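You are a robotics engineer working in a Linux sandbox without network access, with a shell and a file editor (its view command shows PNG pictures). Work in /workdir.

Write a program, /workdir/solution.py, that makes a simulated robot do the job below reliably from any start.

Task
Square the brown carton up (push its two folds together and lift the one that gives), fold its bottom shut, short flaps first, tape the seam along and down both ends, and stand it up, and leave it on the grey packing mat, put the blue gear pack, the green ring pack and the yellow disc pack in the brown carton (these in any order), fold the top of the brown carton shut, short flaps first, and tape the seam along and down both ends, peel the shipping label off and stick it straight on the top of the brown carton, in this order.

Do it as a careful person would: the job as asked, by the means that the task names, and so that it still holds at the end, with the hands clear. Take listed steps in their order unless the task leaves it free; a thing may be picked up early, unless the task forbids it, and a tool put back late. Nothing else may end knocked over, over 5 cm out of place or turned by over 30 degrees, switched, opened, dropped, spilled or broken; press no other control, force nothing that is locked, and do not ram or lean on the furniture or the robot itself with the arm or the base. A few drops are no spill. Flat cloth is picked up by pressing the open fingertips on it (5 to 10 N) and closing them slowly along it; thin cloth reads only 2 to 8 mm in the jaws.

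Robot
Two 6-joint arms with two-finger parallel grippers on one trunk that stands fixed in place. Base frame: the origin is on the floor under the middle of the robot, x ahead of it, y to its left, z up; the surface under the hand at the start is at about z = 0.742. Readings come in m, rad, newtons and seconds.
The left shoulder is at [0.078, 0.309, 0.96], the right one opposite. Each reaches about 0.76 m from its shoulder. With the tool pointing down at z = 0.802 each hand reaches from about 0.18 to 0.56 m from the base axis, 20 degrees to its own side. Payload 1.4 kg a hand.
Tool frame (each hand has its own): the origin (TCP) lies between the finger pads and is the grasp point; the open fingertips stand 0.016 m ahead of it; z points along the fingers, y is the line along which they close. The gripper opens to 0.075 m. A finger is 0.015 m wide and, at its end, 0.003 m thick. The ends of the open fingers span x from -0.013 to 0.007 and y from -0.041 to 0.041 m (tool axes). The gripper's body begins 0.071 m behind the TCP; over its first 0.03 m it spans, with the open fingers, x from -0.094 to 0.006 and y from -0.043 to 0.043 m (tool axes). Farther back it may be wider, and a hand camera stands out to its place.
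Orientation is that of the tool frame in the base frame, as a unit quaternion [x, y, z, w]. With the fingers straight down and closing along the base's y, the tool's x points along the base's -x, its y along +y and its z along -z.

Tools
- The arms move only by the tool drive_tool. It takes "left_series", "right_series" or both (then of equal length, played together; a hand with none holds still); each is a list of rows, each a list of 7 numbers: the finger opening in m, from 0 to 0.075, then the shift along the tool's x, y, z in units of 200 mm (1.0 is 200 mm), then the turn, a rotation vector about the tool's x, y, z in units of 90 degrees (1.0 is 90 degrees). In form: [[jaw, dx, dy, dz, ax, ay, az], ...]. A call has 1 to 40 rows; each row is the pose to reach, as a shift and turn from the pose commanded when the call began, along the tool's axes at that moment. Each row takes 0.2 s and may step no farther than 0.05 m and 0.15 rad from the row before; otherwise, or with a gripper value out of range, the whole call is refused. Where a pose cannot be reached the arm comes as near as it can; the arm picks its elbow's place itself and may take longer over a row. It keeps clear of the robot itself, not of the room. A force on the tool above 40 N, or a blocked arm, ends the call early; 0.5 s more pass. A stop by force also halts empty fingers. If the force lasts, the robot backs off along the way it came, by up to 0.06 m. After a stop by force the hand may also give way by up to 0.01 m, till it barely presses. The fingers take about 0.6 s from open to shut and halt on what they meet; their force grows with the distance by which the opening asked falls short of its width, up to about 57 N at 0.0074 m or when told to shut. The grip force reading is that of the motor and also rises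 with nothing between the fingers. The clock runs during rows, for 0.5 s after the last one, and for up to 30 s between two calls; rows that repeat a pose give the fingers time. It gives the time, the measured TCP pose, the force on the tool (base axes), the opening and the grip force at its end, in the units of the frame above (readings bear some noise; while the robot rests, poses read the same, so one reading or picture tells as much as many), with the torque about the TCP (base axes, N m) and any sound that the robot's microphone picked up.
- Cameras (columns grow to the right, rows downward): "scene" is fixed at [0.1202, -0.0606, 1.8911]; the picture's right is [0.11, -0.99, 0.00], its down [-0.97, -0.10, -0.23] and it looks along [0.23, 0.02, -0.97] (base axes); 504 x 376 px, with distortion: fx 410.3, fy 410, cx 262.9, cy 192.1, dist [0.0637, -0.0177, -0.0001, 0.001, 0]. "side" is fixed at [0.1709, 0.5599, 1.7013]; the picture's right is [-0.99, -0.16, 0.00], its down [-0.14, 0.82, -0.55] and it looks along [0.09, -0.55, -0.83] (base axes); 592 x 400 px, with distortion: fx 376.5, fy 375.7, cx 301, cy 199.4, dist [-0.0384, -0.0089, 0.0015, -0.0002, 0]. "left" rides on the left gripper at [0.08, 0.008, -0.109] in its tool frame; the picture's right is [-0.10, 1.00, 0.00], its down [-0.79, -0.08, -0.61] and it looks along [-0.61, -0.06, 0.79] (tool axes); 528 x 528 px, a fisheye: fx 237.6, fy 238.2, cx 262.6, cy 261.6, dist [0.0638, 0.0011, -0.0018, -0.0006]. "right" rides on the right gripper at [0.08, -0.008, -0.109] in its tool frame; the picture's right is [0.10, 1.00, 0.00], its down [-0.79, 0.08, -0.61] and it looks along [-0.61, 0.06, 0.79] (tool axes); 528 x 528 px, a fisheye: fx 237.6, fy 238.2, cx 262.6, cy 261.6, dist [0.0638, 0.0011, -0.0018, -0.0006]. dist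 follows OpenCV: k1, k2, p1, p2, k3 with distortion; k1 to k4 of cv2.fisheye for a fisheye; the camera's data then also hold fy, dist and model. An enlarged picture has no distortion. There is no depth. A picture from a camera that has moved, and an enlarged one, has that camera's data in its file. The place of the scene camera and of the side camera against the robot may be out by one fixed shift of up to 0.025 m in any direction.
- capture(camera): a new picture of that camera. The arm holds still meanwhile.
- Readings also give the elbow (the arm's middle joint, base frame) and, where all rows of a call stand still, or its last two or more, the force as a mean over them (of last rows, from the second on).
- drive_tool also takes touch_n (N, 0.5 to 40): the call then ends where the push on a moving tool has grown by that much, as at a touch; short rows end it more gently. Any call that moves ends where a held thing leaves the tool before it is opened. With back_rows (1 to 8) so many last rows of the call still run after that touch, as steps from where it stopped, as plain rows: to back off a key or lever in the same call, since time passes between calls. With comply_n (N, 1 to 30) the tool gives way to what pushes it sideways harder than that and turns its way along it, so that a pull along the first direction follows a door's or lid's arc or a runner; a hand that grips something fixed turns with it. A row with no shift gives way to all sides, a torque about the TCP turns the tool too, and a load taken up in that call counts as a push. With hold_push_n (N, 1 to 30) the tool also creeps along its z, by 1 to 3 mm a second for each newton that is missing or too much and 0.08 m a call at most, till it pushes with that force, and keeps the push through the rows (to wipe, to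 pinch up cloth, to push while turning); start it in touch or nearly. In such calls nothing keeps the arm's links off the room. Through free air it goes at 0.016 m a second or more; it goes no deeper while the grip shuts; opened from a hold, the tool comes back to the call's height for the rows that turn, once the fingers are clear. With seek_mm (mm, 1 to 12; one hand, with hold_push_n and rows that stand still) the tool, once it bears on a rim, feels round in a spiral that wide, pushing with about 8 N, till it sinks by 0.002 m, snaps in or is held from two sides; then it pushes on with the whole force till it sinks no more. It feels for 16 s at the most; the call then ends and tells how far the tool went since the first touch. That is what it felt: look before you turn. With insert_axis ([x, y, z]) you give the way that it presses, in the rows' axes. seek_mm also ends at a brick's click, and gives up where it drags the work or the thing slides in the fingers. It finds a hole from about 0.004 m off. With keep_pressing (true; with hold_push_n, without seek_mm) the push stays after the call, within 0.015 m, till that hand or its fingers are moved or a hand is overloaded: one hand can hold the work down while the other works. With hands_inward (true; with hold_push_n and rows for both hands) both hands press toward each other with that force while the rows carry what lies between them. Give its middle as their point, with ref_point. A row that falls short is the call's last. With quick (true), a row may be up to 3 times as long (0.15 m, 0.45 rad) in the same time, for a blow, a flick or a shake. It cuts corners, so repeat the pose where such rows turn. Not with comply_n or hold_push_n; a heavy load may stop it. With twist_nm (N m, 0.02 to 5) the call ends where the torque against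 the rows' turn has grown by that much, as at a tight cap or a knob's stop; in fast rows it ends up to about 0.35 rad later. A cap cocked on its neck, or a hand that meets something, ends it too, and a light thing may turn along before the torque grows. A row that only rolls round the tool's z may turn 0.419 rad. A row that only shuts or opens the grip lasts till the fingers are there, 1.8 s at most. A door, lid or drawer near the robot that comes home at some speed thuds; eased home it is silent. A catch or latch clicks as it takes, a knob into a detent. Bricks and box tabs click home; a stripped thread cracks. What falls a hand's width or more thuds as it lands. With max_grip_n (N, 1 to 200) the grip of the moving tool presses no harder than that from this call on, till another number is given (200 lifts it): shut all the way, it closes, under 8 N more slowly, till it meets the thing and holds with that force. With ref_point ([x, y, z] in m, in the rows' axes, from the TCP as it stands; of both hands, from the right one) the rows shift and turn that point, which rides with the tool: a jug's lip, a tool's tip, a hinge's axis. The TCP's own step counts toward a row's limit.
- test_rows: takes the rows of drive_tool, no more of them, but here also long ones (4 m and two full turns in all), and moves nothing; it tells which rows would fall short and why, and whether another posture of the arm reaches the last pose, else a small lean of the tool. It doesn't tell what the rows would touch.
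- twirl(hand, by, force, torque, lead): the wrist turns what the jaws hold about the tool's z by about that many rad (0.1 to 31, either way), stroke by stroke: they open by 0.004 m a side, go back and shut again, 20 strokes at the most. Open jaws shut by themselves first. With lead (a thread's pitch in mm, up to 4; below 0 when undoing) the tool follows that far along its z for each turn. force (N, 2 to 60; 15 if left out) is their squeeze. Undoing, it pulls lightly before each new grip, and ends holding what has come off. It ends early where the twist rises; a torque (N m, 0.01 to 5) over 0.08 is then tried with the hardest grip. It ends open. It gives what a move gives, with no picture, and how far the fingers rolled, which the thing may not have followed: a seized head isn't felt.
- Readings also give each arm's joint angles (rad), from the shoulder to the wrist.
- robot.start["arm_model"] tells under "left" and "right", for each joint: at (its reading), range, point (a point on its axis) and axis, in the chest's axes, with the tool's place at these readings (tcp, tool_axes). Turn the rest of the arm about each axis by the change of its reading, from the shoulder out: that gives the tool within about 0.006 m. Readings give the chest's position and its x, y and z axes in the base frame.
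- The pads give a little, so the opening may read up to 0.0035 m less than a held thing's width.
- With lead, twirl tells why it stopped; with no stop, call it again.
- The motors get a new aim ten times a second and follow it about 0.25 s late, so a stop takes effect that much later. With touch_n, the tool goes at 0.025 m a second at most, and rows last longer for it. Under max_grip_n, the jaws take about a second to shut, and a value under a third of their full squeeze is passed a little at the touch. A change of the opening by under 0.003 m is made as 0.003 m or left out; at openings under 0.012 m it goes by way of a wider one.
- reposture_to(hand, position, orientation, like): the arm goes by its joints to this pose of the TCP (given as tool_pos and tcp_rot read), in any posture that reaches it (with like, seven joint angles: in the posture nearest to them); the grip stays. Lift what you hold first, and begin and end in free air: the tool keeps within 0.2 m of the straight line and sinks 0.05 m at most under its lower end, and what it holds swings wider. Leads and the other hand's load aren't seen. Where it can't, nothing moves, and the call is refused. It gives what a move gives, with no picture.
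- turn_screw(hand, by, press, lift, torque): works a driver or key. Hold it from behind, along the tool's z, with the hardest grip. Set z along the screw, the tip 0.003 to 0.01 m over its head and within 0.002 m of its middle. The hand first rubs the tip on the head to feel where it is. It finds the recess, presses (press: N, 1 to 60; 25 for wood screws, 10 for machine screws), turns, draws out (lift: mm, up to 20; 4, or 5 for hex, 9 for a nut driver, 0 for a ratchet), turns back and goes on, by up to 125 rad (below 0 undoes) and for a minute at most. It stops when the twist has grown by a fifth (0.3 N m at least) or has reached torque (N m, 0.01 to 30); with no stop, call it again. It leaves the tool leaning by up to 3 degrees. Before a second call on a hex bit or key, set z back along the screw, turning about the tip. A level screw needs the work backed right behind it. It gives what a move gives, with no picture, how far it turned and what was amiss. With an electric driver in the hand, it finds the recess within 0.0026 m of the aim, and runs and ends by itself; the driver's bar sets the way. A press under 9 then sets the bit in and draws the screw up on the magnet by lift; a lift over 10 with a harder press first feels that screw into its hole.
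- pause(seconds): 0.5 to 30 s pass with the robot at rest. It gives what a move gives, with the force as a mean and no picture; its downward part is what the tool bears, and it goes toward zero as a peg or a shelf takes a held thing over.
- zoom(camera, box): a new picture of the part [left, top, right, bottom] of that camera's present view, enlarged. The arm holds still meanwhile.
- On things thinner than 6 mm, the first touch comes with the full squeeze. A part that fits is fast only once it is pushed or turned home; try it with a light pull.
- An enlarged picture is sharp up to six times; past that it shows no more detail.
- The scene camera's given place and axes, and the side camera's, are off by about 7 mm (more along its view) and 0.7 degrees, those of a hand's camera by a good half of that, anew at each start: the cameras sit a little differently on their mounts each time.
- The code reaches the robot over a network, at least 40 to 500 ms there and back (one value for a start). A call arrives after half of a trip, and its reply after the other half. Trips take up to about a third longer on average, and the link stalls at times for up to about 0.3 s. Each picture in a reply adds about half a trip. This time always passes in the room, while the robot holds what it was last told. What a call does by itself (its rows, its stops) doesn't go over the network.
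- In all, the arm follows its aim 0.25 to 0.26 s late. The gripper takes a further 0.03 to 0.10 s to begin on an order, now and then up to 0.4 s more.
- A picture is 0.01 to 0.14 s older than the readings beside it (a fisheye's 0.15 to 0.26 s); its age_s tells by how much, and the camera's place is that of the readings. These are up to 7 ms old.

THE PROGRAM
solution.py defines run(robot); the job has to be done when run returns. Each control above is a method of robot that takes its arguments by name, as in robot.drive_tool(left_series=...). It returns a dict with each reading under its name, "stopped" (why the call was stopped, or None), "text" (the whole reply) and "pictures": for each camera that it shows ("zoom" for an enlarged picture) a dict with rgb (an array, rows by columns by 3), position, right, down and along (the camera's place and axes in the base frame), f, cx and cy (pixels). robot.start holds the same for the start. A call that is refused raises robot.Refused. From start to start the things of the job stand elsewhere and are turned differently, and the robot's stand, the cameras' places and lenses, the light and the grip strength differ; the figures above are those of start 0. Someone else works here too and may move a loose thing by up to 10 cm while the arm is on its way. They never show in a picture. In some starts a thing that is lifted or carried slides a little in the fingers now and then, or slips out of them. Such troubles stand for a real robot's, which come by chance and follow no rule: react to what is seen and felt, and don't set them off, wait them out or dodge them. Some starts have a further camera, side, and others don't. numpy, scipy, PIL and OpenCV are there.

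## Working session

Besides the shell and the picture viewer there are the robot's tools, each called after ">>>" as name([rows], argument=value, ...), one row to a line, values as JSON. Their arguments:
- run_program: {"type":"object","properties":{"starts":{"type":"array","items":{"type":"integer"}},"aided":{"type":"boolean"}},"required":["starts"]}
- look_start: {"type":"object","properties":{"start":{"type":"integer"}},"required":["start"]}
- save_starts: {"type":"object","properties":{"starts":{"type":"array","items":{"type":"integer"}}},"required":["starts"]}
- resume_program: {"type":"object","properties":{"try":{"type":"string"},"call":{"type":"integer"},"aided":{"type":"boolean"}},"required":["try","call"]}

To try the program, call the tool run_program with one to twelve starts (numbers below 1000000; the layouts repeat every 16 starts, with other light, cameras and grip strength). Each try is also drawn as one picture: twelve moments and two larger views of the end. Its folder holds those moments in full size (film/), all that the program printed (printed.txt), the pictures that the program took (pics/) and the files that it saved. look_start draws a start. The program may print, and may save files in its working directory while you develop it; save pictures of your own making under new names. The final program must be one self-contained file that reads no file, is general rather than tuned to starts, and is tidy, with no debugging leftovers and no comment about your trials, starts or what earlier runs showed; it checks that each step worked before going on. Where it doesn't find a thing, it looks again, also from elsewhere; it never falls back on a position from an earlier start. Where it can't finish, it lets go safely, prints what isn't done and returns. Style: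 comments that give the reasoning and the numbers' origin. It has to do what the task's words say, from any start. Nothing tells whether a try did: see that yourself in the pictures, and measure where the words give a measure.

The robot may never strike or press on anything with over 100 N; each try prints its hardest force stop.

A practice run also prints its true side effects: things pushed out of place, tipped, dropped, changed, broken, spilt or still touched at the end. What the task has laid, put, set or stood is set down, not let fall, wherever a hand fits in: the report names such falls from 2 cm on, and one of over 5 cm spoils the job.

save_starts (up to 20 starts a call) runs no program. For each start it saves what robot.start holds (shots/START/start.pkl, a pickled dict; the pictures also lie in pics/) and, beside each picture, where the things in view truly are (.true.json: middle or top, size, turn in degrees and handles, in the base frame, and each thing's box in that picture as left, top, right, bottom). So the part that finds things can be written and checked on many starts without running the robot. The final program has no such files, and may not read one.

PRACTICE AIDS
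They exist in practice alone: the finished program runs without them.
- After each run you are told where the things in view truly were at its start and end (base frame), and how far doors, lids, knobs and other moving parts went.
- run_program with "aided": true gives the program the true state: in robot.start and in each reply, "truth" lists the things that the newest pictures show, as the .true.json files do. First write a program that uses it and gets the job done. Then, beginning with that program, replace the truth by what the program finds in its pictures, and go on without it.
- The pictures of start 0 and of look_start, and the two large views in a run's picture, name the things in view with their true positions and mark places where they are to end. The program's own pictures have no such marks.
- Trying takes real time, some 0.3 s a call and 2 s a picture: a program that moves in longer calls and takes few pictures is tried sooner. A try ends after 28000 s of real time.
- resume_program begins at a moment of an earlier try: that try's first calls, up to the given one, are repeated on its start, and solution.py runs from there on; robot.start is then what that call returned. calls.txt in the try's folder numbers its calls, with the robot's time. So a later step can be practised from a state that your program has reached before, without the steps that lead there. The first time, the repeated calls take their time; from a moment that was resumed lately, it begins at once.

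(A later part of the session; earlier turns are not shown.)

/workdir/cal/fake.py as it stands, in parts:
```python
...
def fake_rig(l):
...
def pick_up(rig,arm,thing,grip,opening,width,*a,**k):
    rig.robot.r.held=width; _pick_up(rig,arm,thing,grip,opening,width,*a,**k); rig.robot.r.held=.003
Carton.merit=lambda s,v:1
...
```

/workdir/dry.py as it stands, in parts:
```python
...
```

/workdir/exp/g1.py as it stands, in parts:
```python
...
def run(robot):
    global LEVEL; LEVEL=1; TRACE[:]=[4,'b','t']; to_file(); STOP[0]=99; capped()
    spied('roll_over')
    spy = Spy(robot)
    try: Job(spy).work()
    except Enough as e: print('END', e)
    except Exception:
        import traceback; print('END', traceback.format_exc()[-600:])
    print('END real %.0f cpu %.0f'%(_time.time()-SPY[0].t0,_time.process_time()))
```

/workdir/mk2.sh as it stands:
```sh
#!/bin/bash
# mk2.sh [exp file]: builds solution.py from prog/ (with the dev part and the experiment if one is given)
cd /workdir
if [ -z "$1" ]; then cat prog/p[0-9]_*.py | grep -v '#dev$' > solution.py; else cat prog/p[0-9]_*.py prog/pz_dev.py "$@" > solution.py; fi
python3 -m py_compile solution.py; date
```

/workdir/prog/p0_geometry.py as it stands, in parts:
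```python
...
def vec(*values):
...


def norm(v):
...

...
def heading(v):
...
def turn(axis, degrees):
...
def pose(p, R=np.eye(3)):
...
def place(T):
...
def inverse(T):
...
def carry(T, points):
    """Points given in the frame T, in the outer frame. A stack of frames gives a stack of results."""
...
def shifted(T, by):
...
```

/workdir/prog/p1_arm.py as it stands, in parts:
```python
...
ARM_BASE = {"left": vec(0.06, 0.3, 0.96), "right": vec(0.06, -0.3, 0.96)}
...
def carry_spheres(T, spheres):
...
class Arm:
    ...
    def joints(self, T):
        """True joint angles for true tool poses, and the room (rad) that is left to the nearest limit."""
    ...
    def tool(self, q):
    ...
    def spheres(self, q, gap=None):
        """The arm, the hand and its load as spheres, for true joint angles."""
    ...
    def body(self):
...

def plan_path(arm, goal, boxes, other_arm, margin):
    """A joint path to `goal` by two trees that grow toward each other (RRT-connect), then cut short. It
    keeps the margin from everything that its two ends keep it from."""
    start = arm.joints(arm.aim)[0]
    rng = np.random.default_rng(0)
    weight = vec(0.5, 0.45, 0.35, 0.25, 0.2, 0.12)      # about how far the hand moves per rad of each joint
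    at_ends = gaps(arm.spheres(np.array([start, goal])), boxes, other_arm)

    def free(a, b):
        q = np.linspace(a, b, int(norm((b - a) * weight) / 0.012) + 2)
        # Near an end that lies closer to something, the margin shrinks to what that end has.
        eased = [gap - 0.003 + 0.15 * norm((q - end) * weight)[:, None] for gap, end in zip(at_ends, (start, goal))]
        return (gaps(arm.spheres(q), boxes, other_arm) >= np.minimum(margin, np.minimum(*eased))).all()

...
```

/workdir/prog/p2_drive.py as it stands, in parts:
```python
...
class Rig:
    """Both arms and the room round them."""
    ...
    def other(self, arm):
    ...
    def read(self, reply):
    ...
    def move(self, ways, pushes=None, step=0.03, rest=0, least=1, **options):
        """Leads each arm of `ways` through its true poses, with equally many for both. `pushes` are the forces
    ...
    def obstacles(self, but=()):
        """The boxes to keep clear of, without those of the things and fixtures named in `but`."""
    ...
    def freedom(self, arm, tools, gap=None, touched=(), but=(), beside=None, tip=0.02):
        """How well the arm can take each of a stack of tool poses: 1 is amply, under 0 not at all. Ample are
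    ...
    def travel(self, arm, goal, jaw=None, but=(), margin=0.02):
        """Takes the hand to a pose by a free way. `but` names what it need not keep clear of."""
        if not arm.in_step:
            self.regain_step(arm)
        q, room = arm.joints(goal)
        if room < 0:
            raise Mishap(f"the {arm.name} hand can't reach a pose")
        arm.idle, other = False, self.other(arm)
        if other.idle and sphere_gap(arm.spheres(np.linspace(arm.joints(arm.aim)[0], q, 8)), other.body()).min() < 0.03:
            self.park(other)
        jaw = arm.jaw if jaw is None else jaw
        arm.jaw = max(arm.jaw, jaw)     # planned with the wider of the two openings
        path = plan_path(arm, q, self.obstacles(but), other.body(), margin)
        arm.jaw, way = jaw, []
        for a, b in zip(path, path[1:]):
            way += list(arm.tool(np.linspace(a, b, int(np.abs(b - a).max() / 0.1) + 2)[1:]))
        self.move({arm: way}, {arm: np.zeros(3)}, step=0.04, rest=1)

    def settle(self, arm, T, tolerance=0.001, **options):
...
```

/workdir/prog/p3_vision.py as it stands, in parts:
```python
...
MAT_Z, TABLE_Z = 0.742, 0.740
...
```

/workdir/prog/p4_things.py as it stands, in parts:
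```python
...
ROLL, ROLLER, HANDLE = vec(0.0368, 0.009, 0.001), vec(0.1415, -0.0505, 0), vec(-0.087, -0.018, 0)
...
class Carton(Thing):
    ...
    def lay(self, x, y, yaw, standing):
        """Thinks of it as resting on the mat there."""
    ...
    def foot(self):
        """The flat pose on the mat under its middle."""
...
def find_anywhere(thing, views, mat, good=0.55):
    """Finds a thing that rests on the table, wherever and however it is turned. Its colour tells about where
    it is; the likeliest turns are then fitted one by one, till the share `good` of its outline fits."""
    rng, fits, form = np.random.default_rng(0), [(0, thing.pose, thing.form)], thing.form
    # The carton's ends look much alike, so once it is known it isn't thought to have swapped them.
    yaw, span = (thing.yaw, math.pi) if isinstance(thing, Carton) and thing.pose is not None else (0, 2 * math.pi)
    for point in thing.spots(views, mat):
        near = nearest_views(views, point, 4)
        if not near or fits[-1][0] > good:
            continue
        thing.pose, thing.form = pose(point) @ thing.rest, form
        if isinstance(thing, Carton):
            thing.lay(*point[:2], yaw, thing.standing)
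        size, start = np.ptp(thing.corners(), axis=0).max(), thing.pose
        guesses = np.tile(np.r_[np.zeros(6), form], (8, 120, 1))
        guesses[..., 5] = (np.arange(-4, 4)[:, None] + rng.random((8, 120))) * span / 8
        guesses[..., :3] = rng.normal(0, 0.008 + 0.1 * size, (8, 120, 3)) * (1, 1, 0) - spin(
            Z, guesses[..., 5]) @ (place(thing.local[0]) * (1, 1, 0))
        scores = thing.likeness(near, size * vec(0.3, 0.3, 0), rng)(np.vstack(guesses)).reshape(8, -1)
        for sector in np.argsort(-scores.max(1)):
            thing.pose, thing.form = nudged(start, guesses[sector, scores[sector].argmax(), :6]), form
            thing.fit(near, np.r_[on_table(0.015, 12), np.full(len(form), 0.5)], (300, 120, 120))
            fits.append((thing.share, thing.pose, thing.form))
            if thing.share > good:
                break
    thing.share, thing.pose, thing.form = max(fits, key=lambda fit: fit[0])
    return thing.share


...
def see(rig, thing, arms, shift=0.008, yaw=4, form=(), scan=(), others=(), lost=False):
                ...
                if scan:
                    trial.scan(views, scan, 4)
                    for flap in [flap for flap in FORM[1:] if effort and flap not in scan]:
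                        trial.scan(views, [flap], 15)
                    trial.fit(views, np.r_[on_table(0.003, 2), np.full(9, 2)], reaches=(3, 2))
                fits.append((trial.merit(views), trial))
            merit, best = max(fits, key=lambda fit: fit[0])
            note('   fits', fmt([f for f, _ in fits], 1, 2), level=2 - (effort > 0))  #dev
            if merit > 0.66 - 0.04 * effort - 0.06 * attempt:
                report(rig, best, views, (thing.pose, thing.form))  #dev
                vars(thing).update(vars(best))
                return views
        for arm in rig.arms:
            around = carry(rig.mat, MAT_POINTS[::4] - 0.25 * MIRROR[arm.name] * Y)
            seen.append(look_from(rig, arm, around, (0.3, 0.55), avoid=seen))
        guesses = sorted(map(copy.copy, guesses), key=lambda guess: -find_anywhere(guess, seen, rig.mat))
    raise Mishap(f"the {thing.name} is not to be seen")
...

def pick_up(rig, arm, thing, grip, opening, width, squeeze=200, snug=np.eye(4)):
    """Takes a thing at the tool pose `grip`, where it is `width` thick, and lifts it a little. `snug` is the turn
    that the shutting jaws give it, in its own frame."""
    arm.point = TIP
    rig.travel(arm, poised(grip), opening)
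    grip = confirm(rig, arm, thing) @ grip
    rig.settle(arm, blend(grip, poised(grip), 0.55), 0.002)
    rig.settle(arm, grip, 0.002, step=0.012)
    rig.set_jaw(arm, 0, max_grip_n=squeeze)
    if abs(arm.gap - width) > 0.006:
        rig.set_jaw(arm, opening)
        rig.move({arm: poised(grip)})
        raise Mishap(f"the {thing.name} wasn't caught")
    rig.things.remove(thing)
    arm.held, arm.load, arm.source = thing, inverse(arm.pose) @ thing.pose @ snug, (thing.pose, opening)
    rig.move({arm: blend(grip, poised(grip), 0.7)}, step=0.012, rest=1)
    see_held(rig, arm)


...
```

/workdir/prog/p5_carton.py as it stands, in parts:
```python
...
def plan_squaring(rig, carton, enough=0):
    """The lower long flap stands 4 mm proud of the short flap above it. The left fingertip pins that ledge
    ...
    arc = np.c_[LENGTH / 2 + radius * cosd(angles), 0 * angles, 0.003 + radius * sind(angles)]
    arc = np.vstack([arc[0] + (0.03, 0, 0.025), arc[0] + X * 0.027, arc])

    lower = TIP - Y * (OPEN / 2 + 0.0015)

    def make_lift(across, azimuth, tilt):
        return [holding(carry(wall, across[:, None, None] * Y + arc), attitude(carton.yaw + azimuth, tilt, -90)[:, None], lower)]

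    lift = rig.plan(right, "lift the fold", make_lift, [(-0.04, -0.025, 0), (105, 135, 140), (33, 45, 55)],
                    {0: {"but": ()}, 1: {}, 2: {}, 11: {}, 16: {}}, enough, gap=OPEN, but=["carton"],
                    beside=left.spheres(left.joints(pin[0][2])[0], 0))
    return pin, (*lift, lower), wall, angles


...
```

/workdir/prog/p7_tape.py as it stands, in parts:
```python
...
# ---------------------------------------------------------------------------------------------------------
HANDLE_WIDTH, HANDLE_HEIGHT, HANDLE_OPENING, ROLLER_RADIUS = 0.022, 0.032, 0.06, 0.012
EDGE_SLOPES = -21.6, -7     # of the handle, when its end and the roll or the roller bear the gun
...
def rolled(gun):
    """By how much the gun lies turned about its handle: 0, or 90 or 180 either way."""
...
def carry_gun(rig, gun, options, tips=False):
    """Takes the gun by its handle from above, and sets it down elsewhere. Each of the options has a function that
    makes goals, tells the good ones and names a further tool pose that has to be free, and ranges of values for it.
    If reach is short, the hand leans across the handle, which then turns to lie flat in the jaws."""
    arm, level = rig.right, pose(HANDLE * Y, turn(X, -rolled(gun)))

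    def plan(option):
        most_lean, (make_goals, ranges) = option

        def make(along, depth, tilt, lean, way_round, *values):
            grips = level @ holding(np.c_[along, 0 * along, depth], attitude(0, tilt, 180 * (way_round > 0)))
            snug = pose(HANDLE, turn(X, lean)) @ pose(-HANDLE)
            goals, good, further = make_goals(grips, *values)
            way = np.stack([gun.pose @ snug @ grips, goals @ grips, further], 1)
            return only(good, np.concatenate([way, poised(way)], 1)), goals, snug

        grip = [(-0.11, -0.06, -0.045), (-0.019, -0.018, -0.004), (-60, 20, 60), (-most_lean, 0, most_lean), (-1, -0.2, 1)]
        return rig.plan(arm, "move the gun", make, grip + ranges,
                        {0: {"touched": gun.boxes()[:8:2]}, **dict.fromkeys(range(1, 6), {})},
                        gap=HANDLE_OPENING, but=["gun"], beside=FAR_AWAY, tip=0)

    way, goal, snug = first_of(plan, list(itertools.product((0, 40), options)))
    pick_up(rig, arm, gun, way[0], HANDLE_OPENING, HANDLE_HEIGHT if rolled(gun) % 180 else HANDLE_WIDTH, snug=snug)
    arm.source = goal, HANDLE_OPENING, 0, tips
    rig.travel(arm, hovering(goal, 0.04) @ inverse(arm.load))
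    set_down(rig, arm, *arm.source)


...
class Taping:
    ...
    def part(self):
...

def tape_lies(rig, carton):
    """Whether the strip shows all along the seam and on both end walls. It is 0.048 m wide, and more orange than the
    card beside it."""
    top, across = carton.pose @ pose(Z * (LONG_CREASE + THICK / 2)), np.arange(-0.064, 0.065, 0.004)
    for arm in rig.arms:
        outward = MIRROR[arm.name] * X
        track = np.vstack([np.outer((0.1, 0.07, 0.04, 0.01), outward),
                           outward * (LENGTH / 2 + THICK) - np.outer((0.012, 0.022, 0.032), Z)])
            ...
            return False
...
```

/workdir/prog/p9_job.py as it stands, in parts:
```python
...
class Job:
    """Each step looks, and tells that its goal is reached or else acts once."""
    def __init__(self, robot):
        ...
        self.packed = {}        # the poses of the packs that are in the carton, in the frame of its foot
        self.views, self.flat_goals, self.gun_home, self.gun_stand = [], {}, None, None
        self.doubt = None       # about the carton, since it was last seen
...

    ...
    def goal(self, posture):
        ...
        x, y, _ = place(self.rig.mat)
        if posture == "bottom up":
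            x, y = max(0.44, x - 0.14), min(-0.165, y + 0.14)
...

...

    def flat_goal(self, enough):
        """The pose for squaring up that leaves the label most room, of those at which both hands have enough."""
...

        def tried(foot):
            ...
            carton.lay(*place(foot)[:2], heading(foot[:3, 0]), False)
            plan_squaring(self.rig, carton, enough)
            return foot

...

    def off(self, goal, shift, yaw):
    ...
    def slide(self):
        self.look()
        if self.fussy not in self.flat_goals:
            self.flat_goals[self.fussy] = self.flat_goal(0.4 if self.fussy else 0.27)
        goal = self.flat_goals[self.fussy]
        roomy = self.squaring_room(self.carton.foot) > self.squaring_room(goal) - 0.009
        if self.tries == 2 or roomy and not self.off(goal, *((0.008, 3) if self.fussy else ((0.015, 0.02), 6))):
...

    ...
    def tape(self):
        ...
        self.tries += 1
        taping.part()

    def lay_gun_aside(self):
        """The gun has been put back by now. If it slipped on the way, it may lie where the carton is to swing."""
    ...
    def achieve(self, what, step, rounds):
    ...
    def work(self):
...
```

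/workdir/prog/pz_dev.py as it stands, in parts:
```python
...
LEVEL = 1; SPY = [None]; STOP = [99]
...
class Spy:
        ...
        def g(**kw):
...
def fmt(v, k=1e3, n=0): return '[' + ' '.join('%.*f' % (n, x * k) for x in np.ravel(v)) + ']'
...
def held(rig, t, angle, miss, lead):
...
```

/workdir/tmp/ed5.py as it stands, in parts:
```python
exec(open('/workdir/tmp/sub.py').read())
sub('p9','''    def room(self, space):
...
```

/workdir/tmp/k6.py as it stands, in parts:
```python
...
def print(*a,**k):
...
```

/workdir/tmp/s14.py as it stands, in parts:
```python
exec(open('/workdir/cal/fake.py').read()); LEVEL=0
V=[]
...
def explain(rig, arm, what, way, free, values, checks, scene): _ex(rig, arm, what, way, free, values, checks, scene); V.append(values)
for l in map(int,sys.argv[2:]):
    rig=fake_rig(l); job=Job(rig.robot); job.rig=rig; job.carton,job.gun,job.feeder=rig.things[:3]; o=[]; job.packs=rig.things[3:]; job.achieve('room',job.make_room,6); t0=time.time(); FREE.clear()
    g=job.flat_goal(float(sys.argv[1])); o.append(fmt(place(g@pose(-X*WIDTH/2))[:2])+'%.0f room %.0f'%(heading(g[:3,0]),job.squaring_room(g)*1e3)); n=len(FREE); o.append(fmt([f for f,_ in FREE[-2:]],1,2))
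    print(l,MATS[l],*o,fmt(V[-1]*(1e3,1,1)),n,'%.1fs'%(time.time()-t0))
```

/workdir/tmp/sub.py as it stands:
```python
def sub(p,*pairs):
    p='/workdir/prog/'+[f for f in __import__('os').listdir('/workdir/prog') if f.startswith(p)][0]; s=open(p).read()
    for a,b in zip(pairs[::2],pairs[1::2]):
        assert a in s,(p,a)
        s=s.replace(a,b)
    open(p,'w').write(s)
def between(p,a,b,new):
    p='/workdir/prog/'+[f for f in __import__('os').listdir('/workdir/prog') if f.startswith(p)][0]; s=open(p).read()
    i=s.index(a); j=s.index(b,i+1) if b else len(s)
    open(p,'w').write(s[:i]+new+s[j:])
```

```bash
cd /workdir && cat > /tmp/e.py <<'E'
exec(open('/workdir/tmp/sub.py').read())
sub('p5', "(105, 135, 140), (33, 45, 55)", "(110, 135, 140), (35, 45, 55)")
sub('p9', """        if self.fussy not in self.flat_goals:
            self.flat_goals[self.fussy] = self.flat_goal(0.4 if self.fussy else 0.27)
        goal = self.flat_goals[self.fussy]
""", """        goal = self.flat_place = self.flat_goal() if self.flat_place is None else self.flat_place
""", "self.views, self.flat_goals, self.gun_home, self.gun_stand = [], {}, None, None", "self.views, self.flat_place, self.gun_home, self.gun_stand = [], None, None, None",
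"def flat_goal(self, enough):", "def flat_goal(self):", "plan_squaring(self.rig, carton, enough)", "plan_squaring(self.rig, carton, 0.26)")

# the grip's width as a range
sub('p4', """def pick_up(rig, arm, thing, grip, opening, width, squeeze=200, snug=np.eye(4)):
    \"\"\"Takes a thing at the tool pose `grip`, where it is `width` thick, and lifts it a little. `snug` is the turn
    that the shutting jaws give it, in its own frame.\"\"\"""", """def pick_up(rig, arm, thing, grip, opening, widths, squeeze=200, snug=np.eye(4)):
    \"\"\"Takes a thing at the tool pose `grip`, where it has one of the `widths` or one between them, and lifts it a
    little. `snug` is the turn that the shutting jaws give it, in its own frame.\"\"\"""",
"    if abs(arm.gap - width) > 0.006:", "    if not np.min(widths) - 0.006 < arm.gap < np.max(widths) + 0.006:",
"""            fits.append((thing.share, thing.pose, thing.form))
            if thing.share > good:""", """            # What can't be reached is of no use, and most likely one of the leaflet's pictures.
            reached = not thing.mass or min(norm((place(thing.pose) - base)[:2]) for base in ARM_BASE.values()) < 0.76
            fits.append((thing.share * reached, thing.pose, thing.form))
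            if fits[-1][0] > good:""",
"            if merit > 0.66 - 0.04 * effort - 0.06 * attempt:", "            if merit > max(0.66 - 0.04 * effort - 0.06 * attempt, 0.61 * lost):")
sub('p7', "HANDLE_HEIGHT if rolled(gun) % 180 else HANDLE_WIDTH, snug=snug)", "(HANDLE_WIDTH, HANDLE_DIAGONAL), snug=snug)",
 "HANDLE_WIDTH, HANDLE_HEIGHT, HANDLE_OPENING, ROLLER_RADIUS = 0.022, 0.032, 0.06, 0.012", "HANDLE_WIDTH, HANDLE_DIAGONAL, HANDLE_OPENING, ROLLER_RADIUS = 0.022, 0.038, 0.06, 0.012",
"""def tape_lies(rig, carton):""", """def swing_back(rig):
    \"\"\"Brings the held gun over the carton to its stand, level and as low as may be: should it slip, it then stays
    where it lands, while on its edge it would roll off.\"\"\"
    arm, base = rig.right, ARM_BASE["right"]
    end = arm.source[0] @ inverse(arm.load)
    angles = np.linspace(heading(place(arm.aim) - base) - heading(place(end) - base), 0, 10)[1:]
    swung = pose(base, turn(Z, angles)) @ pose(-base) @ end
    tools = shifted(swung, np.arange(0.04, 0.25, 0.02)[:, None, None] * Z)
    free = rig.freedom(arm, np.vstack(tools)).reshape(tools.shape[:2]) > 0.5
    if free.any(0).all():
        steps = np.maximum.accumulate(np.minimum(free.argmax(0) + 1, len(tools) - 1)[::-1])[::-1]
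        way = tools[np.r_[steps[0], steps[:-1]], range(len(angles))]
        if arm.joints(way)[1].min() > 0:
            rig.travel(arm, way[0])
            rig.move({arm: way[1:]})


def tape_lies(rig, carton):""")
sub('p9', "        taping.part()\n", "        taping.part()\n        swing_back(rig)\n")
E
python3 /tmp/e.py; sed -i 's/job.flat_goal(float(sys.argv\[1\]))/job.flat_goal()/' tmp/s14.py; sed -i 's/rig.robot.r.held=width;/rig.robot.r.held=np.min(width);/' cal/fake.py; grep -n "^def shifted" -A6 prog/p0_geometry.py; cat >> tmp/k10.py <<'E'
E
sed -i 's/^for l in map(int,sys.argv\[2:\]):/_mv=Rig.move\ndef mv(s,ways,*a,**k):\n    w=ways.get(s.right)\n    if s.right.held and isinstance(w,np.ndarray) and w.shape==(8,4,4): print("  swing",*(fmt(place(T@s.right.load)) for T in w),fmt(s.right.joints(w)[1].min(),1,2))\n    _mv(s,ways,*a,**k)\nRig.move=mv\nfor l in map(int,sys.argv[2:]):/' tmp/k10.py; python3 tmp/k10.py 9 0 2 4 10 12 14 2>&1 | grep -v strip
```

```text
117:def shifted(T, by):
118-    return pose(place(T) + by, axes(T))
119-
120-
121-def nudged(T, twist):
122-    """T shifted by twist[:3] and turned about its own origin by the rotation vector twist[3:]."""
123-    return pose(place(T) + twist[..., :3], from_rotvec(twist[..., 3:]) @ axes(T))
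0 (0.385, -0.25) [440 -165 867]
  rows 24 [400 -576 43] [421 -528 71] [429 -472 89] [430 -440 99] [440 -429 108] [455 -425 115] [456 -387 109] dq [0.7 -0.8 0.6 -1.1 -0.3 -1.8]
  rows 22 [428 56 184] [435 54 142] [417 47 111] [390 43 112] [355 41 145] [340 41 180] [345 36 218] dq [-0.6 -0.2 0.3 1.0 -1.3 2.1]
  swing [411 -62 989] [451 -134 989] [475 -212 989] [484 -293 989] [478 -375 989] [456 -453 949] [419 -526 849] [369 -591 829] [0.13]
  rows 1 [404 -576 58] [404 -576 58] [404 -576 58] [404 -576 58] [404 -576 58] [404 -576 58] [404 -576 58] dq [0.0 0.0 0.0 -0.0 0.0 0.0]
2 (0.385, -0.3) [440 -205 867]
  rows 24 [400 -626 43] [422 -582 72] [432 -524 94] [434 -486 105] [441 -471 112] [458 -464 118] [456 -427 109] dq [0.6 -0.9 0.8 -1.2 -0.4 -1.8]
  rows 21 [429 19 183] [438 25 140] [429 28 112] [401 31 112] [381 36 138] [372 41 176] [389 41 218] dq [-0.6 0.2 -0.3 1.3 -1.3 2.1]
  swing [456 -66 989] [494 -148 989] [516 -235 989] [520 -325 989] [506 -413 989] [476 -498 949] [429 -575 869] [369 -641 829] [0.09]
  rows 1 [404 -626 58] [404 -626 58] [404 -626 58] [404 -626 58] [404 -626 58] [404 -626 58] [404 -626 58] dq [0.0 0.0 0.0 0.0 0.0 0.0]
4 (0.585, -0.25) [445 -165 867]
  rows 9 [579 -575 36] [563 -572 32] [548 -570 29] [517 -564 27] [502 -561 28] [487 -557 30] [457 -552 38] dq [-0.2 0.0 -0.1 0.4 -0.1 -0.9]
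  rows 20 [455 -555 44] [468 -517 73] [472 -483 92] [473 -456 109] [472 -438 114] [470 -419 111] [461 -387 109] dq [0.5 -1.3 1.4 -1.5 -0.3 -1.4]
  rows 26 [435 61 205] [530 -4 165] [600 -126 104] [608 -255 56] [566 -378 32] [506 -478 41] [457 -552 58] dq [-2.0 0.4 -0.0 0.9 -1.3 1.6]
10 (0.485, -0.15) [440 -165 867]
  rows 9 [485 -472 39] [473 -467 36] [461 -463 34] [436 -453 33] [424 -449 33] [411 -445 34] [387 -437 38] dq [-0.1 -0.0 0.1 0.2 -0.1 -0.9]
  rows 19 [390 -445 46] [406 -435 61] [424 -433 79] [438 -432 98] [452 -434 107] [458 -418 115] [456 -387 109] dq [0.5 -0.8 0.6 -1.2 -0.3 -1.3]
  rows 21 [424 72 216] [437 84 218] [436 64 166] [380 20 129] [320 -4 156] [278 -12 204] [269 -14 218] dq [-0.6 -0.2 0.4 1.1 -1.3 1.6]
  swing [338 -81 989] [371 -131 989] [395 -185 989] [409 -242 989] [414 -301 989] [409 -360 989] [394 -417 989] [370 -471 829] [0.13]
  rows 1 [387 -437 58] [387 -437 58] [387 -437 58] [387 -437 58] [387 -437 58] [387 -437 58] [387 -437 58] dq [0.0 0.0 0.0 -0.0 0.0 0.0]
12 (0.485, -0.25) [440 -165 867]
  rows 9 [485 -572 39] [473 -567 36] [461 -562 34] [436 -553 33] [424 -549 33] [412 -545 34] [387 -537 38] dq [-0.1 0.0 0.0 0.3 -0.1 -0.9]
  rows 19 [385 -540 44] [405 -509 64] [420 -480 79] [435 -455 97] [443 -438 98] [453 -414 101] [456 -387 109] dq [0.6 -1.1 1.1 -1.4 -0.3 -1.2]
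  rows 27 [430 60 206] [510 21 202] [592 -106 142] [588 -293 55] [522 -411 25] [443 -488 34] [387 -537 58] dq [-2.1 0.2 0.3 0.7 -1.3 1.4]
14 (0.385, -0.3) [440 -215 867]
  rows 24 [400 -626 43] [421 -583 72] [431 -527 94] [432 -491 104] [439 -478 111] [457 -473 117] [456 -437 109] dq [0.6 -0.9 0.8 -1.2 -0.5 -1.8]
  rows 21 [429 10 183] [438 17 140] [429 21 113] [402 26 113] [382 31 139] [375 37 177] [393 37 218] dq [-0.6 0.2 -0.3 1.3 -1.2 2.1]
  swing [459 -70 989] [496 -152 989] [516 -238 989] [519 -327 989] [506 -415 989] [475 -499 969] [429 -575 869] [369 -641 829] [0.09]
  rows 1 [404 -626 58] [404 -626 58] [404 -626 58] [404 -626 58] [404 -626 58] [404 -626 58] [404 -626 58] dq [0.0 0.0 0.0 0.0 0.0 0.0]
```

```bash
cd /workdir && cat > /tmp/e.py <<'E'
exec(open('/workdir/tmp/sub.py').read())
between('p7', "def swing_back(rig):", "def tape_lies(rig, carton):", "")
sub('p9', "        swing_back(rig)\n", "")
E
python3 /tmp/e.py; grep -n "def tape_lies" -B4 prog/p7_tape.py; cat > tmp/k11.py <<'E'
# return path of the gun with several seeds
exec(open('/workdir/cal/fake.py').read()); LEVEL=0; first=int(sys.argv[1])
def mark(*a): pass
_pp=plan_path; _rng=np.random.default_rng
def plan_path(arm,goal,*a,**k):
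    path=_pp(arm,goal,*a,**k)
    if arm.held and arm.held.name=='gun' and goal[0]-path[0][0]<-1.5:
        o=[]; t0=time.time()
        for seed in range(8):
            np.random.default_rng=lambda s: _rng(seed); p=_pp(arm,goal,*a,**k); np.random.default_rng=_rng
            q=np.vstack([np.linspace(a,b,int(np.abs(b-a).max()/.1)+2)[1:] for a,b in zip(p,p[1:])]); G=arm.tool(q)@arm.load; sp=carry_spheres(G,arm.held.spheres); low=(sp[...,2]-sp[...,3]).min(1)-TABLE_Z
            c=carry(G,ROLL); m=c[:,1]<c[-1,1]/2-.2
            o.append('%d y%.0f h%.0f t%.0f|'%(len(q),(c[:,1].min()-c[-1,1])*1e3,low[m].max()*1e3,np.degrees(np.arccos(G[m,2,2].min()))))
        print('  ',*o,'%.1fs'%((time.time()-t0)/8))
    return path
for l in map(int,sys.argv[2:]):
    rig=fake_rig(l); job=Job(rig.robot); job.rig=rig; job.carton,job.gun,job.feeder,b,g,y=rig.things; job.packs=[g,b,y]; job.gun_home=job.gun.pose; c=job.carton
    def put(g): c.lay(*place(g)[:2],heading(g[:3,0]),True)
    job.achieve('room',job.make_room,6); c.form[0]=87; put(job.goal('bottom up')); c.form[1:5]=41,102,41,102
    if first>11:
        c.form[5:]=90,102,90,102; put(job.goal('upright')); c.form[1:5]=41,90,41,90
        for p,at in zip(job.packs,((0,.048,.027),(0,-.008,.027),(0,-.008,.056))): p.pose=c.foot@pose(at); job.packed[p]=pose(at)
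    print(l,MATS[l],end=''); job.count=first; STOP[0]=first+1; job.work()
E
(python3 tmp/k11.py 9 0 1 2 14 2>&1 | grep -v strip > tmp/o1 & python3 tmp/k11.py 19 0 1 2 5 2>&1 | grep -v strip >tmp/o2; wait); cat tmp/o1 tmp/o2
```

```text
291-            if rig.hears("snap"):
292-                break
293-
294-
295:def tape_lies(rig, carton):
0 (0.385, -0.25)   31 y0 h84 t41| 31 y0 h69 t23| 34 y-0 h82 t48| 28 y0 h71 t5| 30 y0 h65 t3| 28 y0 h58 t12| 32 y-0 h59 t38| 33 y0 h58 t4| 0.4s
1 (0.435, -0.3)   28 y0 h86 t31| 28 y0 h64 t20| 31 y-0 h82 t21| 29 y0 h86 t14| 26 y0 h98 t29| 45 y-100 h497 t99| 30 y0 h64 t24| 28 y0 h59 t7| 0.4s
2 (0.385, -0.3)   34 y0 h202 t82| 31 y0 h63 t14| 36 y-0 h142 t70| 31 y0 h77 t6| 34 y0 h148 t47| 30 y0 h197 t45| 31 y0 h73 t45| 35 y-62 h140 t72| 0.5s
14 (0.385, -0.3)   38 y0 h132 t60| 38 y-37 h164 t73| 36 y-0 h145 t68| 33 y0 h77 t6| 35 y0 h148 t47| 45 y-101 h480 t98| 32 y0 h92 t55| 36 y-42 h108 t43| 0.5s
0 (0.385, -0.25)   29 y0 h63 t3| 28 y0 h86 t15| 37 y-18 h79 t68| 28 y0 h66 t4| 33 y0 h61 t2| 32 y-52 h236 t70| 39 y-115 h256 t90| 37 y0 h153 t71| 0.5s
1 (0.435, -0.3)   30 y0 h90 t10| 28 y0 h64 t21| 32 y-0 h93 t42| 31 y0 h71 t4| 29 y0 h59 t22| 43 y-11 h145 t46| 30 y0 h70 t28| 31 y-9 h93 t38| 0.4s
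2 (0.385, -0.3)   31 y0 h106 t24| 32 y0 h84 t21| 33 y-0 h87 t46| 33 y0 h73 t6| 29 y0 h77 t16| 38 y-101 h280 t78| 39 y0 h70 t63| 42 y-217 h235 t91| 0.5s
5 (0.535, -0.35)   26 y0 h58 t26| 35 y0 h102 t40| 34 y-85 h80 t64| 30 y0 h78 t7| 28 y0 h65 t28| 28 y0 h104 t20| 35 y-1 h83 t65| 31 y-71 h90 t69| 0.3s
```

```bash
cd /workdir && cat > /tmp/e.py <<'E'
exec(open('/workdir/tmp/sub.py').read())
sub('p1', "def plan_path(arm, goal, boxes, other_arm, margin):", "def plan_path(arm, goal, boxes, other_arm, margin, seed):",
 "    rng = np.random.default_rng(0)\n    weight = vec(0.5", "    rng = np.random.default_rng(seed)\n    weight = vec(0.5",
 '''"""A joint path to `goal` by two trees that grow toward each other (RRT-connect), then cut short. It
    keeps the margin from everything that its two ends keep it from."""''',
 '''"""The corners of a joint path to `goal`, by two trees that grow toward each other (RRT-connect), then cut short.
    It keeps the margin from everything that its two ends keep it from."""''')
sub('p2', """        path = plan_path(arm, q, self.obstacles(but), other.body(), margin)
        arm.jaw, way = jaw, []
        for a, b in zip(path, path[1:]):
            way += list(arm.tool(np.linspace(a, b, int(np.abs(b - a).max() / 0.1) + 2)[1:]))
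        self.move({arm: way}, {arm: np.zeros(3)}, step=0.04, rest=1)
""", """        paths = [plan_path(arm, q, self.obstacles(but), other.body(), margin, seed) for seed in range(6 if arm.held else 1)]
        ways = [arm.tool(np.vstack([np.linspace(a, b, int(np.abs(b - a).max() / 0.1) + 2)[1:] for a, b in zip(path, path[1:])]))
                for path in paths]
        if arm.held:        # a load is carried by the way on which it stays lowest
            ways.sort(key=lambda way: (carry(way @ arm.load, arm.held.spheres[:, :3])[..., 2].max(1) - TABLE_Z).sum())
        arm.jaw = jaw
        self.move({arm: ways[0]}, {arm: np.zeros(3)}, step=0.04, rest=1)
""")
E
python3 /tmp/e.py; grep -n "^def carry(" -A8 prog/p0_geometry.py; cat > tmp/k10.py <<'E'
exec(open('/workdir/cal/fake.py').read()); LEVEL=0; first=int(sys.argv[1])
def mark(*a): pass
_mv=Rig.move
def mv(s,ways,*a,**k):
    w=ways.get(s.right); arm=s.right
    if arm.held and k.get('step')==.04 and len(w)>15:
        G=w@arm.load; sp=carry_spheres(G,arm.held.spheres); low=(sp[...,2]-sp[...,3]).min(1)-TABLE_Z
        print('  rows',len(w),*(fmt(np.r_[carry(G[k],ROLL)[:2],low[k]])+'%.0f'%np.degrees(np.arccos(min(G[k,2,2],1))) for k in np.linspace(0,len(w)-1,7).astype(int)))
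    _mv(s,ways,*a,**k)
Rig.move=mv
for l in map(int,sys.argv[2:]):
    rig=fake_rig(l); job=Job(rig.robot); job.rig=rig; job.carton,job.gun,job.feeder,b,g,y=rig.things; job.packs=[g,b,y]; job.gun_home=job.gun.pose; c=job.carton
    def put(g): c.lay(*place(g)[:2],heading(g[:3,0]),True)
    job.achieve('room',job.make_room,6); c.form[0]=87; put(job.goal('bottom up')); c.form[1:5]=41,102,41,102
    if first>11:
        c.form[5:]=90,102,90,102; put(job.goal('upright')); c.form[1:5]=41,90,41,90
        for p,at in zip(job.packs,((0,.048,.027),(0,-.008,.027),(0,-.008,.056))): p.pose=c.foot@pose(at); job.packed[p]=pose(at)
    print(l,MATS[l],fmt(place(c.pose))); job.count=first; STOP[0]=first+1; job.work()
E
(python3 tmp/k10.py 9 2 14 2>&1 | grep -v strip > tmp/o1 & python3 tmp/k10.py 19 2 5 2>&1 | grep -v strip >tmp/o2; wait); cat tmp/o1 tmp/o2
```

```text
109:def carry(T, points):
110-    """Points given in the frame T, in the outer frame. A stack of frames gives a stack of results."""
111-    points = np.asarray(points, float)
112-    if points.ndim == 1:
113-        return axes(T) @ points + place(T)
114-    return points @ np.swapaxes(axes(T), -1, -2) + place(T)[..., None, :]
115-
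116-
117-def shifted(T, by):
2 (0.385, -0.3) [440 -205 867]
  rows 22 [398 -625 49]1 [413 -581 83]15 [414 -529 107]35 [418 -503 110]47 [428 -480 117]66 [443 -473 114]79 [456 -427 109]90
Traceback (most recent call last):
  File "/workdir/tmp/k10.py", line 18, in <module>
    print(l,MATS[l],fmt(place(c.pose))); job.count=first; STOP[0]=first+1; job.work()
                                                                           ~~~~~~~~^^
  File "/workdir/prog/p9_job.py", line 334, in work
    while self.count < len(steps) and self.achieve(*steps[self.count]):
                                      ~~~~~~~~~~~~^^^^^^^^^^^^^^^^^^^^
  File "/workdir/prog/p9_job.py", line 323, in achieve
    if step():
       ~~~~^^
  File "/workdir/prog/p9_job.py", line 227, in tape
    taping.begin()
    ~~~~~~~~~~~~^^
  File "/workdir/prog/p7_tape.py", line 258, in begin
    self.hold_shut()
    ~~~~~~~~~~~~~~^^
  File "/workdir/prog/p7_tape.py", line 233, in hold_shut
    rig.travel(arm, way[0], OPEN)
    ~~~~~~~~~~^^^^^^^^^^^^^^^^^^^
  File "/workdir/prog/p2_drive.py", line 211, in travel
    self.move({arm: ways[0]}, {arm: np.zeros(3)}, step=0.04, rest=1)
    ~~~~~~~~~^^^^^^^^^^^^^^^^^^^^^^^^^^^^^^^^^^^^^^^^^^^^^^^^^^^^^^^
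  File "/workdir/tmp/k10.py", line 6, in mv
    if arm.held and k.get('step')==.04 and len(w)>15:
                                           ~~~^^^
TypeError: object of type 'NoneType' has no len()
2 (0.385, -0.3) [440 -210 794]
  rows 22 [398 -625 49]1 [413 -582 68]15 [414 -531 75]35 [418 -507 67]47 [430 -486 61]66 [446 -480 48]79 [456 -431 35]90
Traceback (most recent call last):
  File "/workdir/tmp/k10.py", line 18, in <module>
    print(l,MATS[l],fmt(place(c.pose))); job.count=first; STOP[0]=first+1; job.work()
                                                                           ~~~~~~~~^^
  File "/workdir/prog/p9_job.py", line 334, in work
    while self.count < len(steps) and self.achieve(*steps[self.count]):
                                      ~~~~~~~~~~~~^^^^^^^^^^^^^^^^^^^^
  File "/workdir/prog/p9_job.py", line 323, in achieve
    if step():
       ~~~~^^
  File "/workdir/prog/p9_job.py", line 227, in tape
    taping.begin()
    ~~~~~~~~~~~~^^
  File "/workdir/prog/p7_tape.py", line 258, in begin
    self.hold_shut()
    ~~~~~~~~~~~~~~^^
  File "/workdir/prog/p7_tape.py", line 233, in hold_shut
    rig.travel(arm, way[0], OPEN)
    ~~~~~~~~~~^^^^^^^^^^^^^^^^^^^
  File "/workdir/prog/p2_drive.py", line 211, in travel
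    self.move({arm: ways[0]}, {arm: np.zeros(3)}, step=0.04, rest=1)
    ~~~~~~~~~^^^^^^^^^^^^^^^^^^^^^^^^^^^^^^^^^^^^^^^^^^^^^^^^^^^^^^^
  File "/workdir/tmp/k10.py", line 6, in mv
    if arm.held and k.get('step')==.04 and len(w)>15:
                                           ~~~^^^
TypeError: object of type 'NoneType' has no len()
```

```bash
cd /workdir && sed -i 's/if arm.held and k.get/if w is not None and arm.held and k.get/' tmp/k10.py; (python3 tmp/k10.py 9 2 14 2>&1 | grep -v strip > tmp/o1 & python3 tmp/k10.py 19 2 5 2>&1 | grep -v strip >tmp/o2; wait); cat tmp/o1 tmp/o2 | tail -16; (timeout 500 python3 tmp/k6.py 0 2 22 0 2 4 6 8 10 12 14 2>&1 | grep -v strip > tmp/o1 & timeout 500 python3 tmp/k6.py 0 2 22 1 3 5 7 9 11 13 15 2>&1 | grep -v strip >tmp/o2; wait); cat tmp/o1 tmp/o2 | sed 's/1\.00/1/g; s/ 0\./ ./g; s/\[0\./[./g; s/ [0-9]*:\[\]//g' | cut -c1-420
```

```text
2 (0.385, -0.3) [440 -205 867]
  rows 22 [398 -625 49]1 [413 -581 83]15 [414 -529 107]35 [418 -503 110]47 [428 -480 117]66 [443 -473 114]79 [456 -427 109]90
  rows 31 [425 17 188]89 [544 -28 144]85 [607 -101 182]81 [608 -244 169]57 [575 -370 152]33 [486 -476 84]8 [404 -626 58]0
14 (0.385, -0.3) [440 -215 867]
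  rows 22 [398 -624 49]1 [412 -582 83]15 [413 -531 108]35 [416 -508 110]47 [426 -487 117]66 [442 -482 114]79 [456 -437 109]90
  rows 33 [424 7 188]89 [532 -28 155]86 [591 -87 173]81 [605 -247 173]57 [583 -363 181]36 [497 -473 96]10 [404 -626 58]0
2 (0.385, -0.3) [440 -210 794]
  rows 22 [398 -625 49]1 [413 -582 68]15 [414 -531 75]35 [418 -507 67]47 [430 -486 61]66 [446 -480 48]79 [456 -431 35]90
  rows 29 [428 2 126]90 [534 -88 120]89 [588 -170 104]82 [588 -284 98]59 [566 -350 114]46 [498 -505 82]21 [404 -626 58]0
5 (0.535, -0.35) [460 -260 794]
  rows 21 [397 -643 43]0 [411 -615 60]15 [416 -583 68]31 [414 -552 66]53 [415 -540 67]68 [433 -523 48]81 [476 -480 36]90
  rows 28 [459 -71 128]90 [549 -151 120]89 [607 -255 78]75 [619 -351 83]61 [603 -461 85]43 [510 -567 61]22 [400 -641 58]0
0 [440 -165 794] 1:[1] 3:[.46 .63 1 1] 4:[.48 .60] 5:[.55] 6:[.99 1 .95 1] 7:[.76 .96] 8:[.82] 9:[.88] 10:[1 1 1] 12:[1 .94 1] 13:[.87 .46 .46 1 .28 1] 14:[.38 .38 1] 15:[.60 .60 1] 16:[.96] 17:[.79] 18:[.55] 19:[.56] 20:[.82 1 1] 20:[.90] 21:[.81 1] 41s
2 [440 -210 794] 1:[1] 3:[.30 .03 .22 -0.09 .31 .53 1 -0.32 1 1] 4:[.32 .50] 5:[.48] 6:[1 1 1 1] 7:[.77 1] 8:[.74] 9:[.73] 10:[1 .94 1] 12:[1 .79 .99] 13:[1 .43 .43 1 .25 1] 14:[.35 .35 1] 15:[.60 .60 1] 16:[.90] 17:[.82] 18:[.80] 19:[.77] 20:[.85 .95 1] 20:[.90] 21:[.83 1] 43s
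4 [510 -165 794] 1:[1] 3:[1 1 -5.88 -3.36 -7.32 -0.83 -8.17 -5.13 -2.58 -7.55 -0.37 -7.51 -1.13 -1.61 -5.78 -0.98 -7.82 -1.32 .82 1 -0.72 .81 1] 4:[1 1] 5:[.95] 6:[1 1 1 1] 7:[.79 1] 8:[.82] 9:[.88] 10:[1 1 1 1] 12:[1 1 .43] 13:[.44 .44 .67 .26 1] 14:[1 .36 .36 1] 15:[1 .60 .59 .44] 16:[1] 17:[.77] 18:[.75] 19:[.81] 20:[.45 1 1] 20:[.74] 21:[.79 1] 23:[1] 34s
6 [440 -165 794] 3:[.46 .48 .63 1 .81 .30] 4:[.45 .46] 5:[.91] 6:[1 1 .91 1] 7:[.80 .90] 8:[.96] 9:[.70] 10:[1 1 1] 12:[1 .99 1] 13:[.67 .46 .46 1 .28 1] 14:[1 .38 .38 .73] 15:[1 .60 .60 1] 16:[.96] 17:[.77] 18:[.53] 19:[.64] 20:[.82 1 1] 20:[.90] 21:[.83 1] 42s
8 [440 -165 794] 3:[.46 .40 .48 1] 4:[.41 .40] 5:[.86] 6:[.96 1 1 1] 7:[.76 .89] 8:[.67] 9:[.89] 10:[1 1 1 1] 12:[1 .92 .96] 13:[.46 .45 1 .29 1] 14:[.99 .38 .38 1] 15:[1 .60 .60 1] 16:[1] 17:[.82] 18:[.60] 19:[.76] 20:[.47 1 1] 20:[.90] 21:[.83 1] 23:[1] 44s
10 [440 -165 794] 3:[1 .84 1 -0.18 1 .82] 4:[1 .53] 5:[1] 6:[1 1 .92 1] 7:[.77 .98] 8:[.83] 9:[.78] 10:[1 1 1 1] 12:[1 .90 .97] 13:[1 .46 .46 1 .28 1] 14:[1 .38 .38 1] 15:[1 .60 .60 1] 16:[.99] 17:[.77] 18:[.63] 19:[.88] 20:[.83 1 1] 20:[.90] 21:[.83 1] 23:[1] 41s
12 [440 -165 794] 1:[1] 3:[.89 1 1 .63] 4:[.85 1] 5:[.85] 6:[1 1 1 1] 7:[.78 .91] 8:[.65] 9:[.76] 10:[1 1 1 1] 12:[1 1 1] 13:[.46 .46 1 .29 1] 14:[.57 .38 .38 1] 15:[1 .60 .60 .96] 16:[1] 17:[.76] 18:[.62] 19:[.70] 20:[.83 1 1] 20:[.90] 21:[.79 1] 23:[1] 38s
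14 [440 -210 794] 3:[.26 .31 .03 .24 .43 -0.39 .42 .43 .74 -0.69 .70 .93] 4:[.39 .47] 5:[.52] 6:[1 1 .96 1] 7:[.78 .96] 8:[.94] 9:[.71] 10:[1 .96 1] 12:[1 .77 .93] 13:[.43 .44 .43 1 .25 1] 14:[1 .35 .35 1] 15:[.60 .60 1] 16:[.96] 17:[.81] 18:[.93] 19:[.71] 20:[.85 .93 1] 20:[-0.37 .86] 21:[.29 1] 56s
1 [440 -210 794] 3:[.93 .64 -1.18 .18 1] 4:[.95 .55] 5:[.50] 6:[.94 1 1 1] 7:[.74 .94] 8:[.81] 9:[.86] 10:[1 .96 1] 12:[1 .90 1] 13:[1 .43 .43 1 .25 1] 14:[1 .35 .35 1] 15:[1 .60 .60 1] 16:[1] 17:[.82] 18:[.76] 19:[.79] 20:[.85 .95 1] 20:[.90] 21:[.83 1] 42s
3 [440 -165 794] 3:[1 1 -2.27 -1.88 -1.09 .94 1] 4:[1 1] 5:[.97] 6:[1 1 .95 1] 7:[.79 .83] 8:[.96] 9:[.86] 10:[1 1 1 1] 12:[1 1 1] 13:[.46 .46 1 .28 1] 14:[1 .38 .38 1] 15:[1 .59 .60 1] 16:[.90] 17:[.80] 18:[.66] 19:[.73] 20:[.80 1 1] 20:[.90] 21:[.82 1] 23:[1] 36s
5 [460 -260 794] 1:[-3.65 .95] 3:[.84 1 .65 1] 4:[.88 1] 5:[.50] 6:[1 1 .96 1] 7:[.76 .95] 8:[.86] 9:[.72] 10:[1 1 .94 1] 12:[1 .74 .93] 13:[.41 .41 1 .22 1] 14:[.32 .32 1] 15:[1 .59 .60 1] 16:[.92] 17:[.84] 18:[.84] 19:[.68] 20:[.96 .45 1] 20:[.67] 21:[.84 1] 23:[1] 37s
7 [510 -210 794] 1:[1] 3:[1 1 .59 -0.12 1 .94] 4:[1 1] 5:[.92] 6:[.99 1 1 1] 7:[.77 .93] 8:[.73] 9:[.66] 10:[.94 1 1 1] 12:[1 1 .77] 13:[1 1 .43 .42 1 .24 1] 14:[1 .33 .34 1] 15:[1 .60 .60 1] 16:[1] 17:[.82] 18:[.93] 19:[.79] 20:[1 .99 1] 20:[.76] 21:[.84 1] 23:[1] 33s
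9 [440 -165 794] 3:[.96 .64 -1.30 .51 1] 4:[.95 .78] 5:[.70] 6:[.95 1 .96 1] 7:[.76 .96] 8:[.77] 9:[.78] 10:[1 1 1 1] 12:[1 .90 .93] 13:[1 .46 .46 1 .28 1] 14:[1 .38 .38 1] 15:[.75 .60 .60 1] 16:[.98] 17:[.79] 18:[.59] 19:[.64] 20:[.83 1 1] 20:[.90] 21:[.82 1] 23:[1] 39s
11 [440 -165 794] 1:[1] 3:[.94 .62 -0.42 .54 1] 4:[.99 .70] 5:[.72] 6:[1 1 .98 1] 7:[.78 .91] 8:[.87] 9:[.72] 10:[1 1 1 1] 12:[1 .98 .99] 13:[.46 .46 1 .28 1] 14:[.38 .38 1] 15:[1 .60 .60 1] 16:[.93] 17:[.78] 18:[.66] 19:[.62] 20:[.82 1 1] 20:[.90] 21:[.80 1] 23:[1] 37s
13 [440 -165 794] 3:[1 1 1 1] 4:[1 1] 5:[.92] 6:[1 1 1 1] 7:[.78 .98] 8:[.79] 9:[.88] 10:[1 1 1 1] 12:[1 .97 .99] 13:[1 .46 .46 1 .28 .98] 14:[.38 .38 1] 15:[1 .60 .58 1] 16:[.92] 17:[.72] 18:[.63] 19:[.90] 20:[.82 1 1] 20:[.90] 21:[.86 1] 23:[1] 38s
15 [440 -165 794] 3:[.31 -0.72 .30 -0.85 .32 -0.72 .32 -0.72 .30 -0.72 .25 .28 -0.10 .24 .19 .25 .33 -0.84 .29 -0.84 .29 .34 .55 .55] 4:[.30 .34] 5:[.54] 6:[1 1 .90 1] 7:[.76 .97] 8:[.91] 9:[.84] 10:[1 1 1] 12:[1 .98 .93] 13:[1 .46 .46 1 .28 1] 14:[.38 .38 1] 15:[.60 .60 1] 16:[1] 17:[.82] 18:[.61] 19:[.60] 20:[.83 1 1] 20:[.23] 21:[.84 1] 61s
```

```bash
cd /workdir && sed -i "/^    spied('roll_over')/d" exp/g1.py && sed -i "s/TRACE\[:\]=\[4,'b','t'\]/TRACE[:]=[6,'b','t']/" exp/g1.py && cp -r prog prog_bak_107 && ./mk2.sh exp/g1.py
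```

```text
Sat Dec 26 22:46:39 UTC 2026
```

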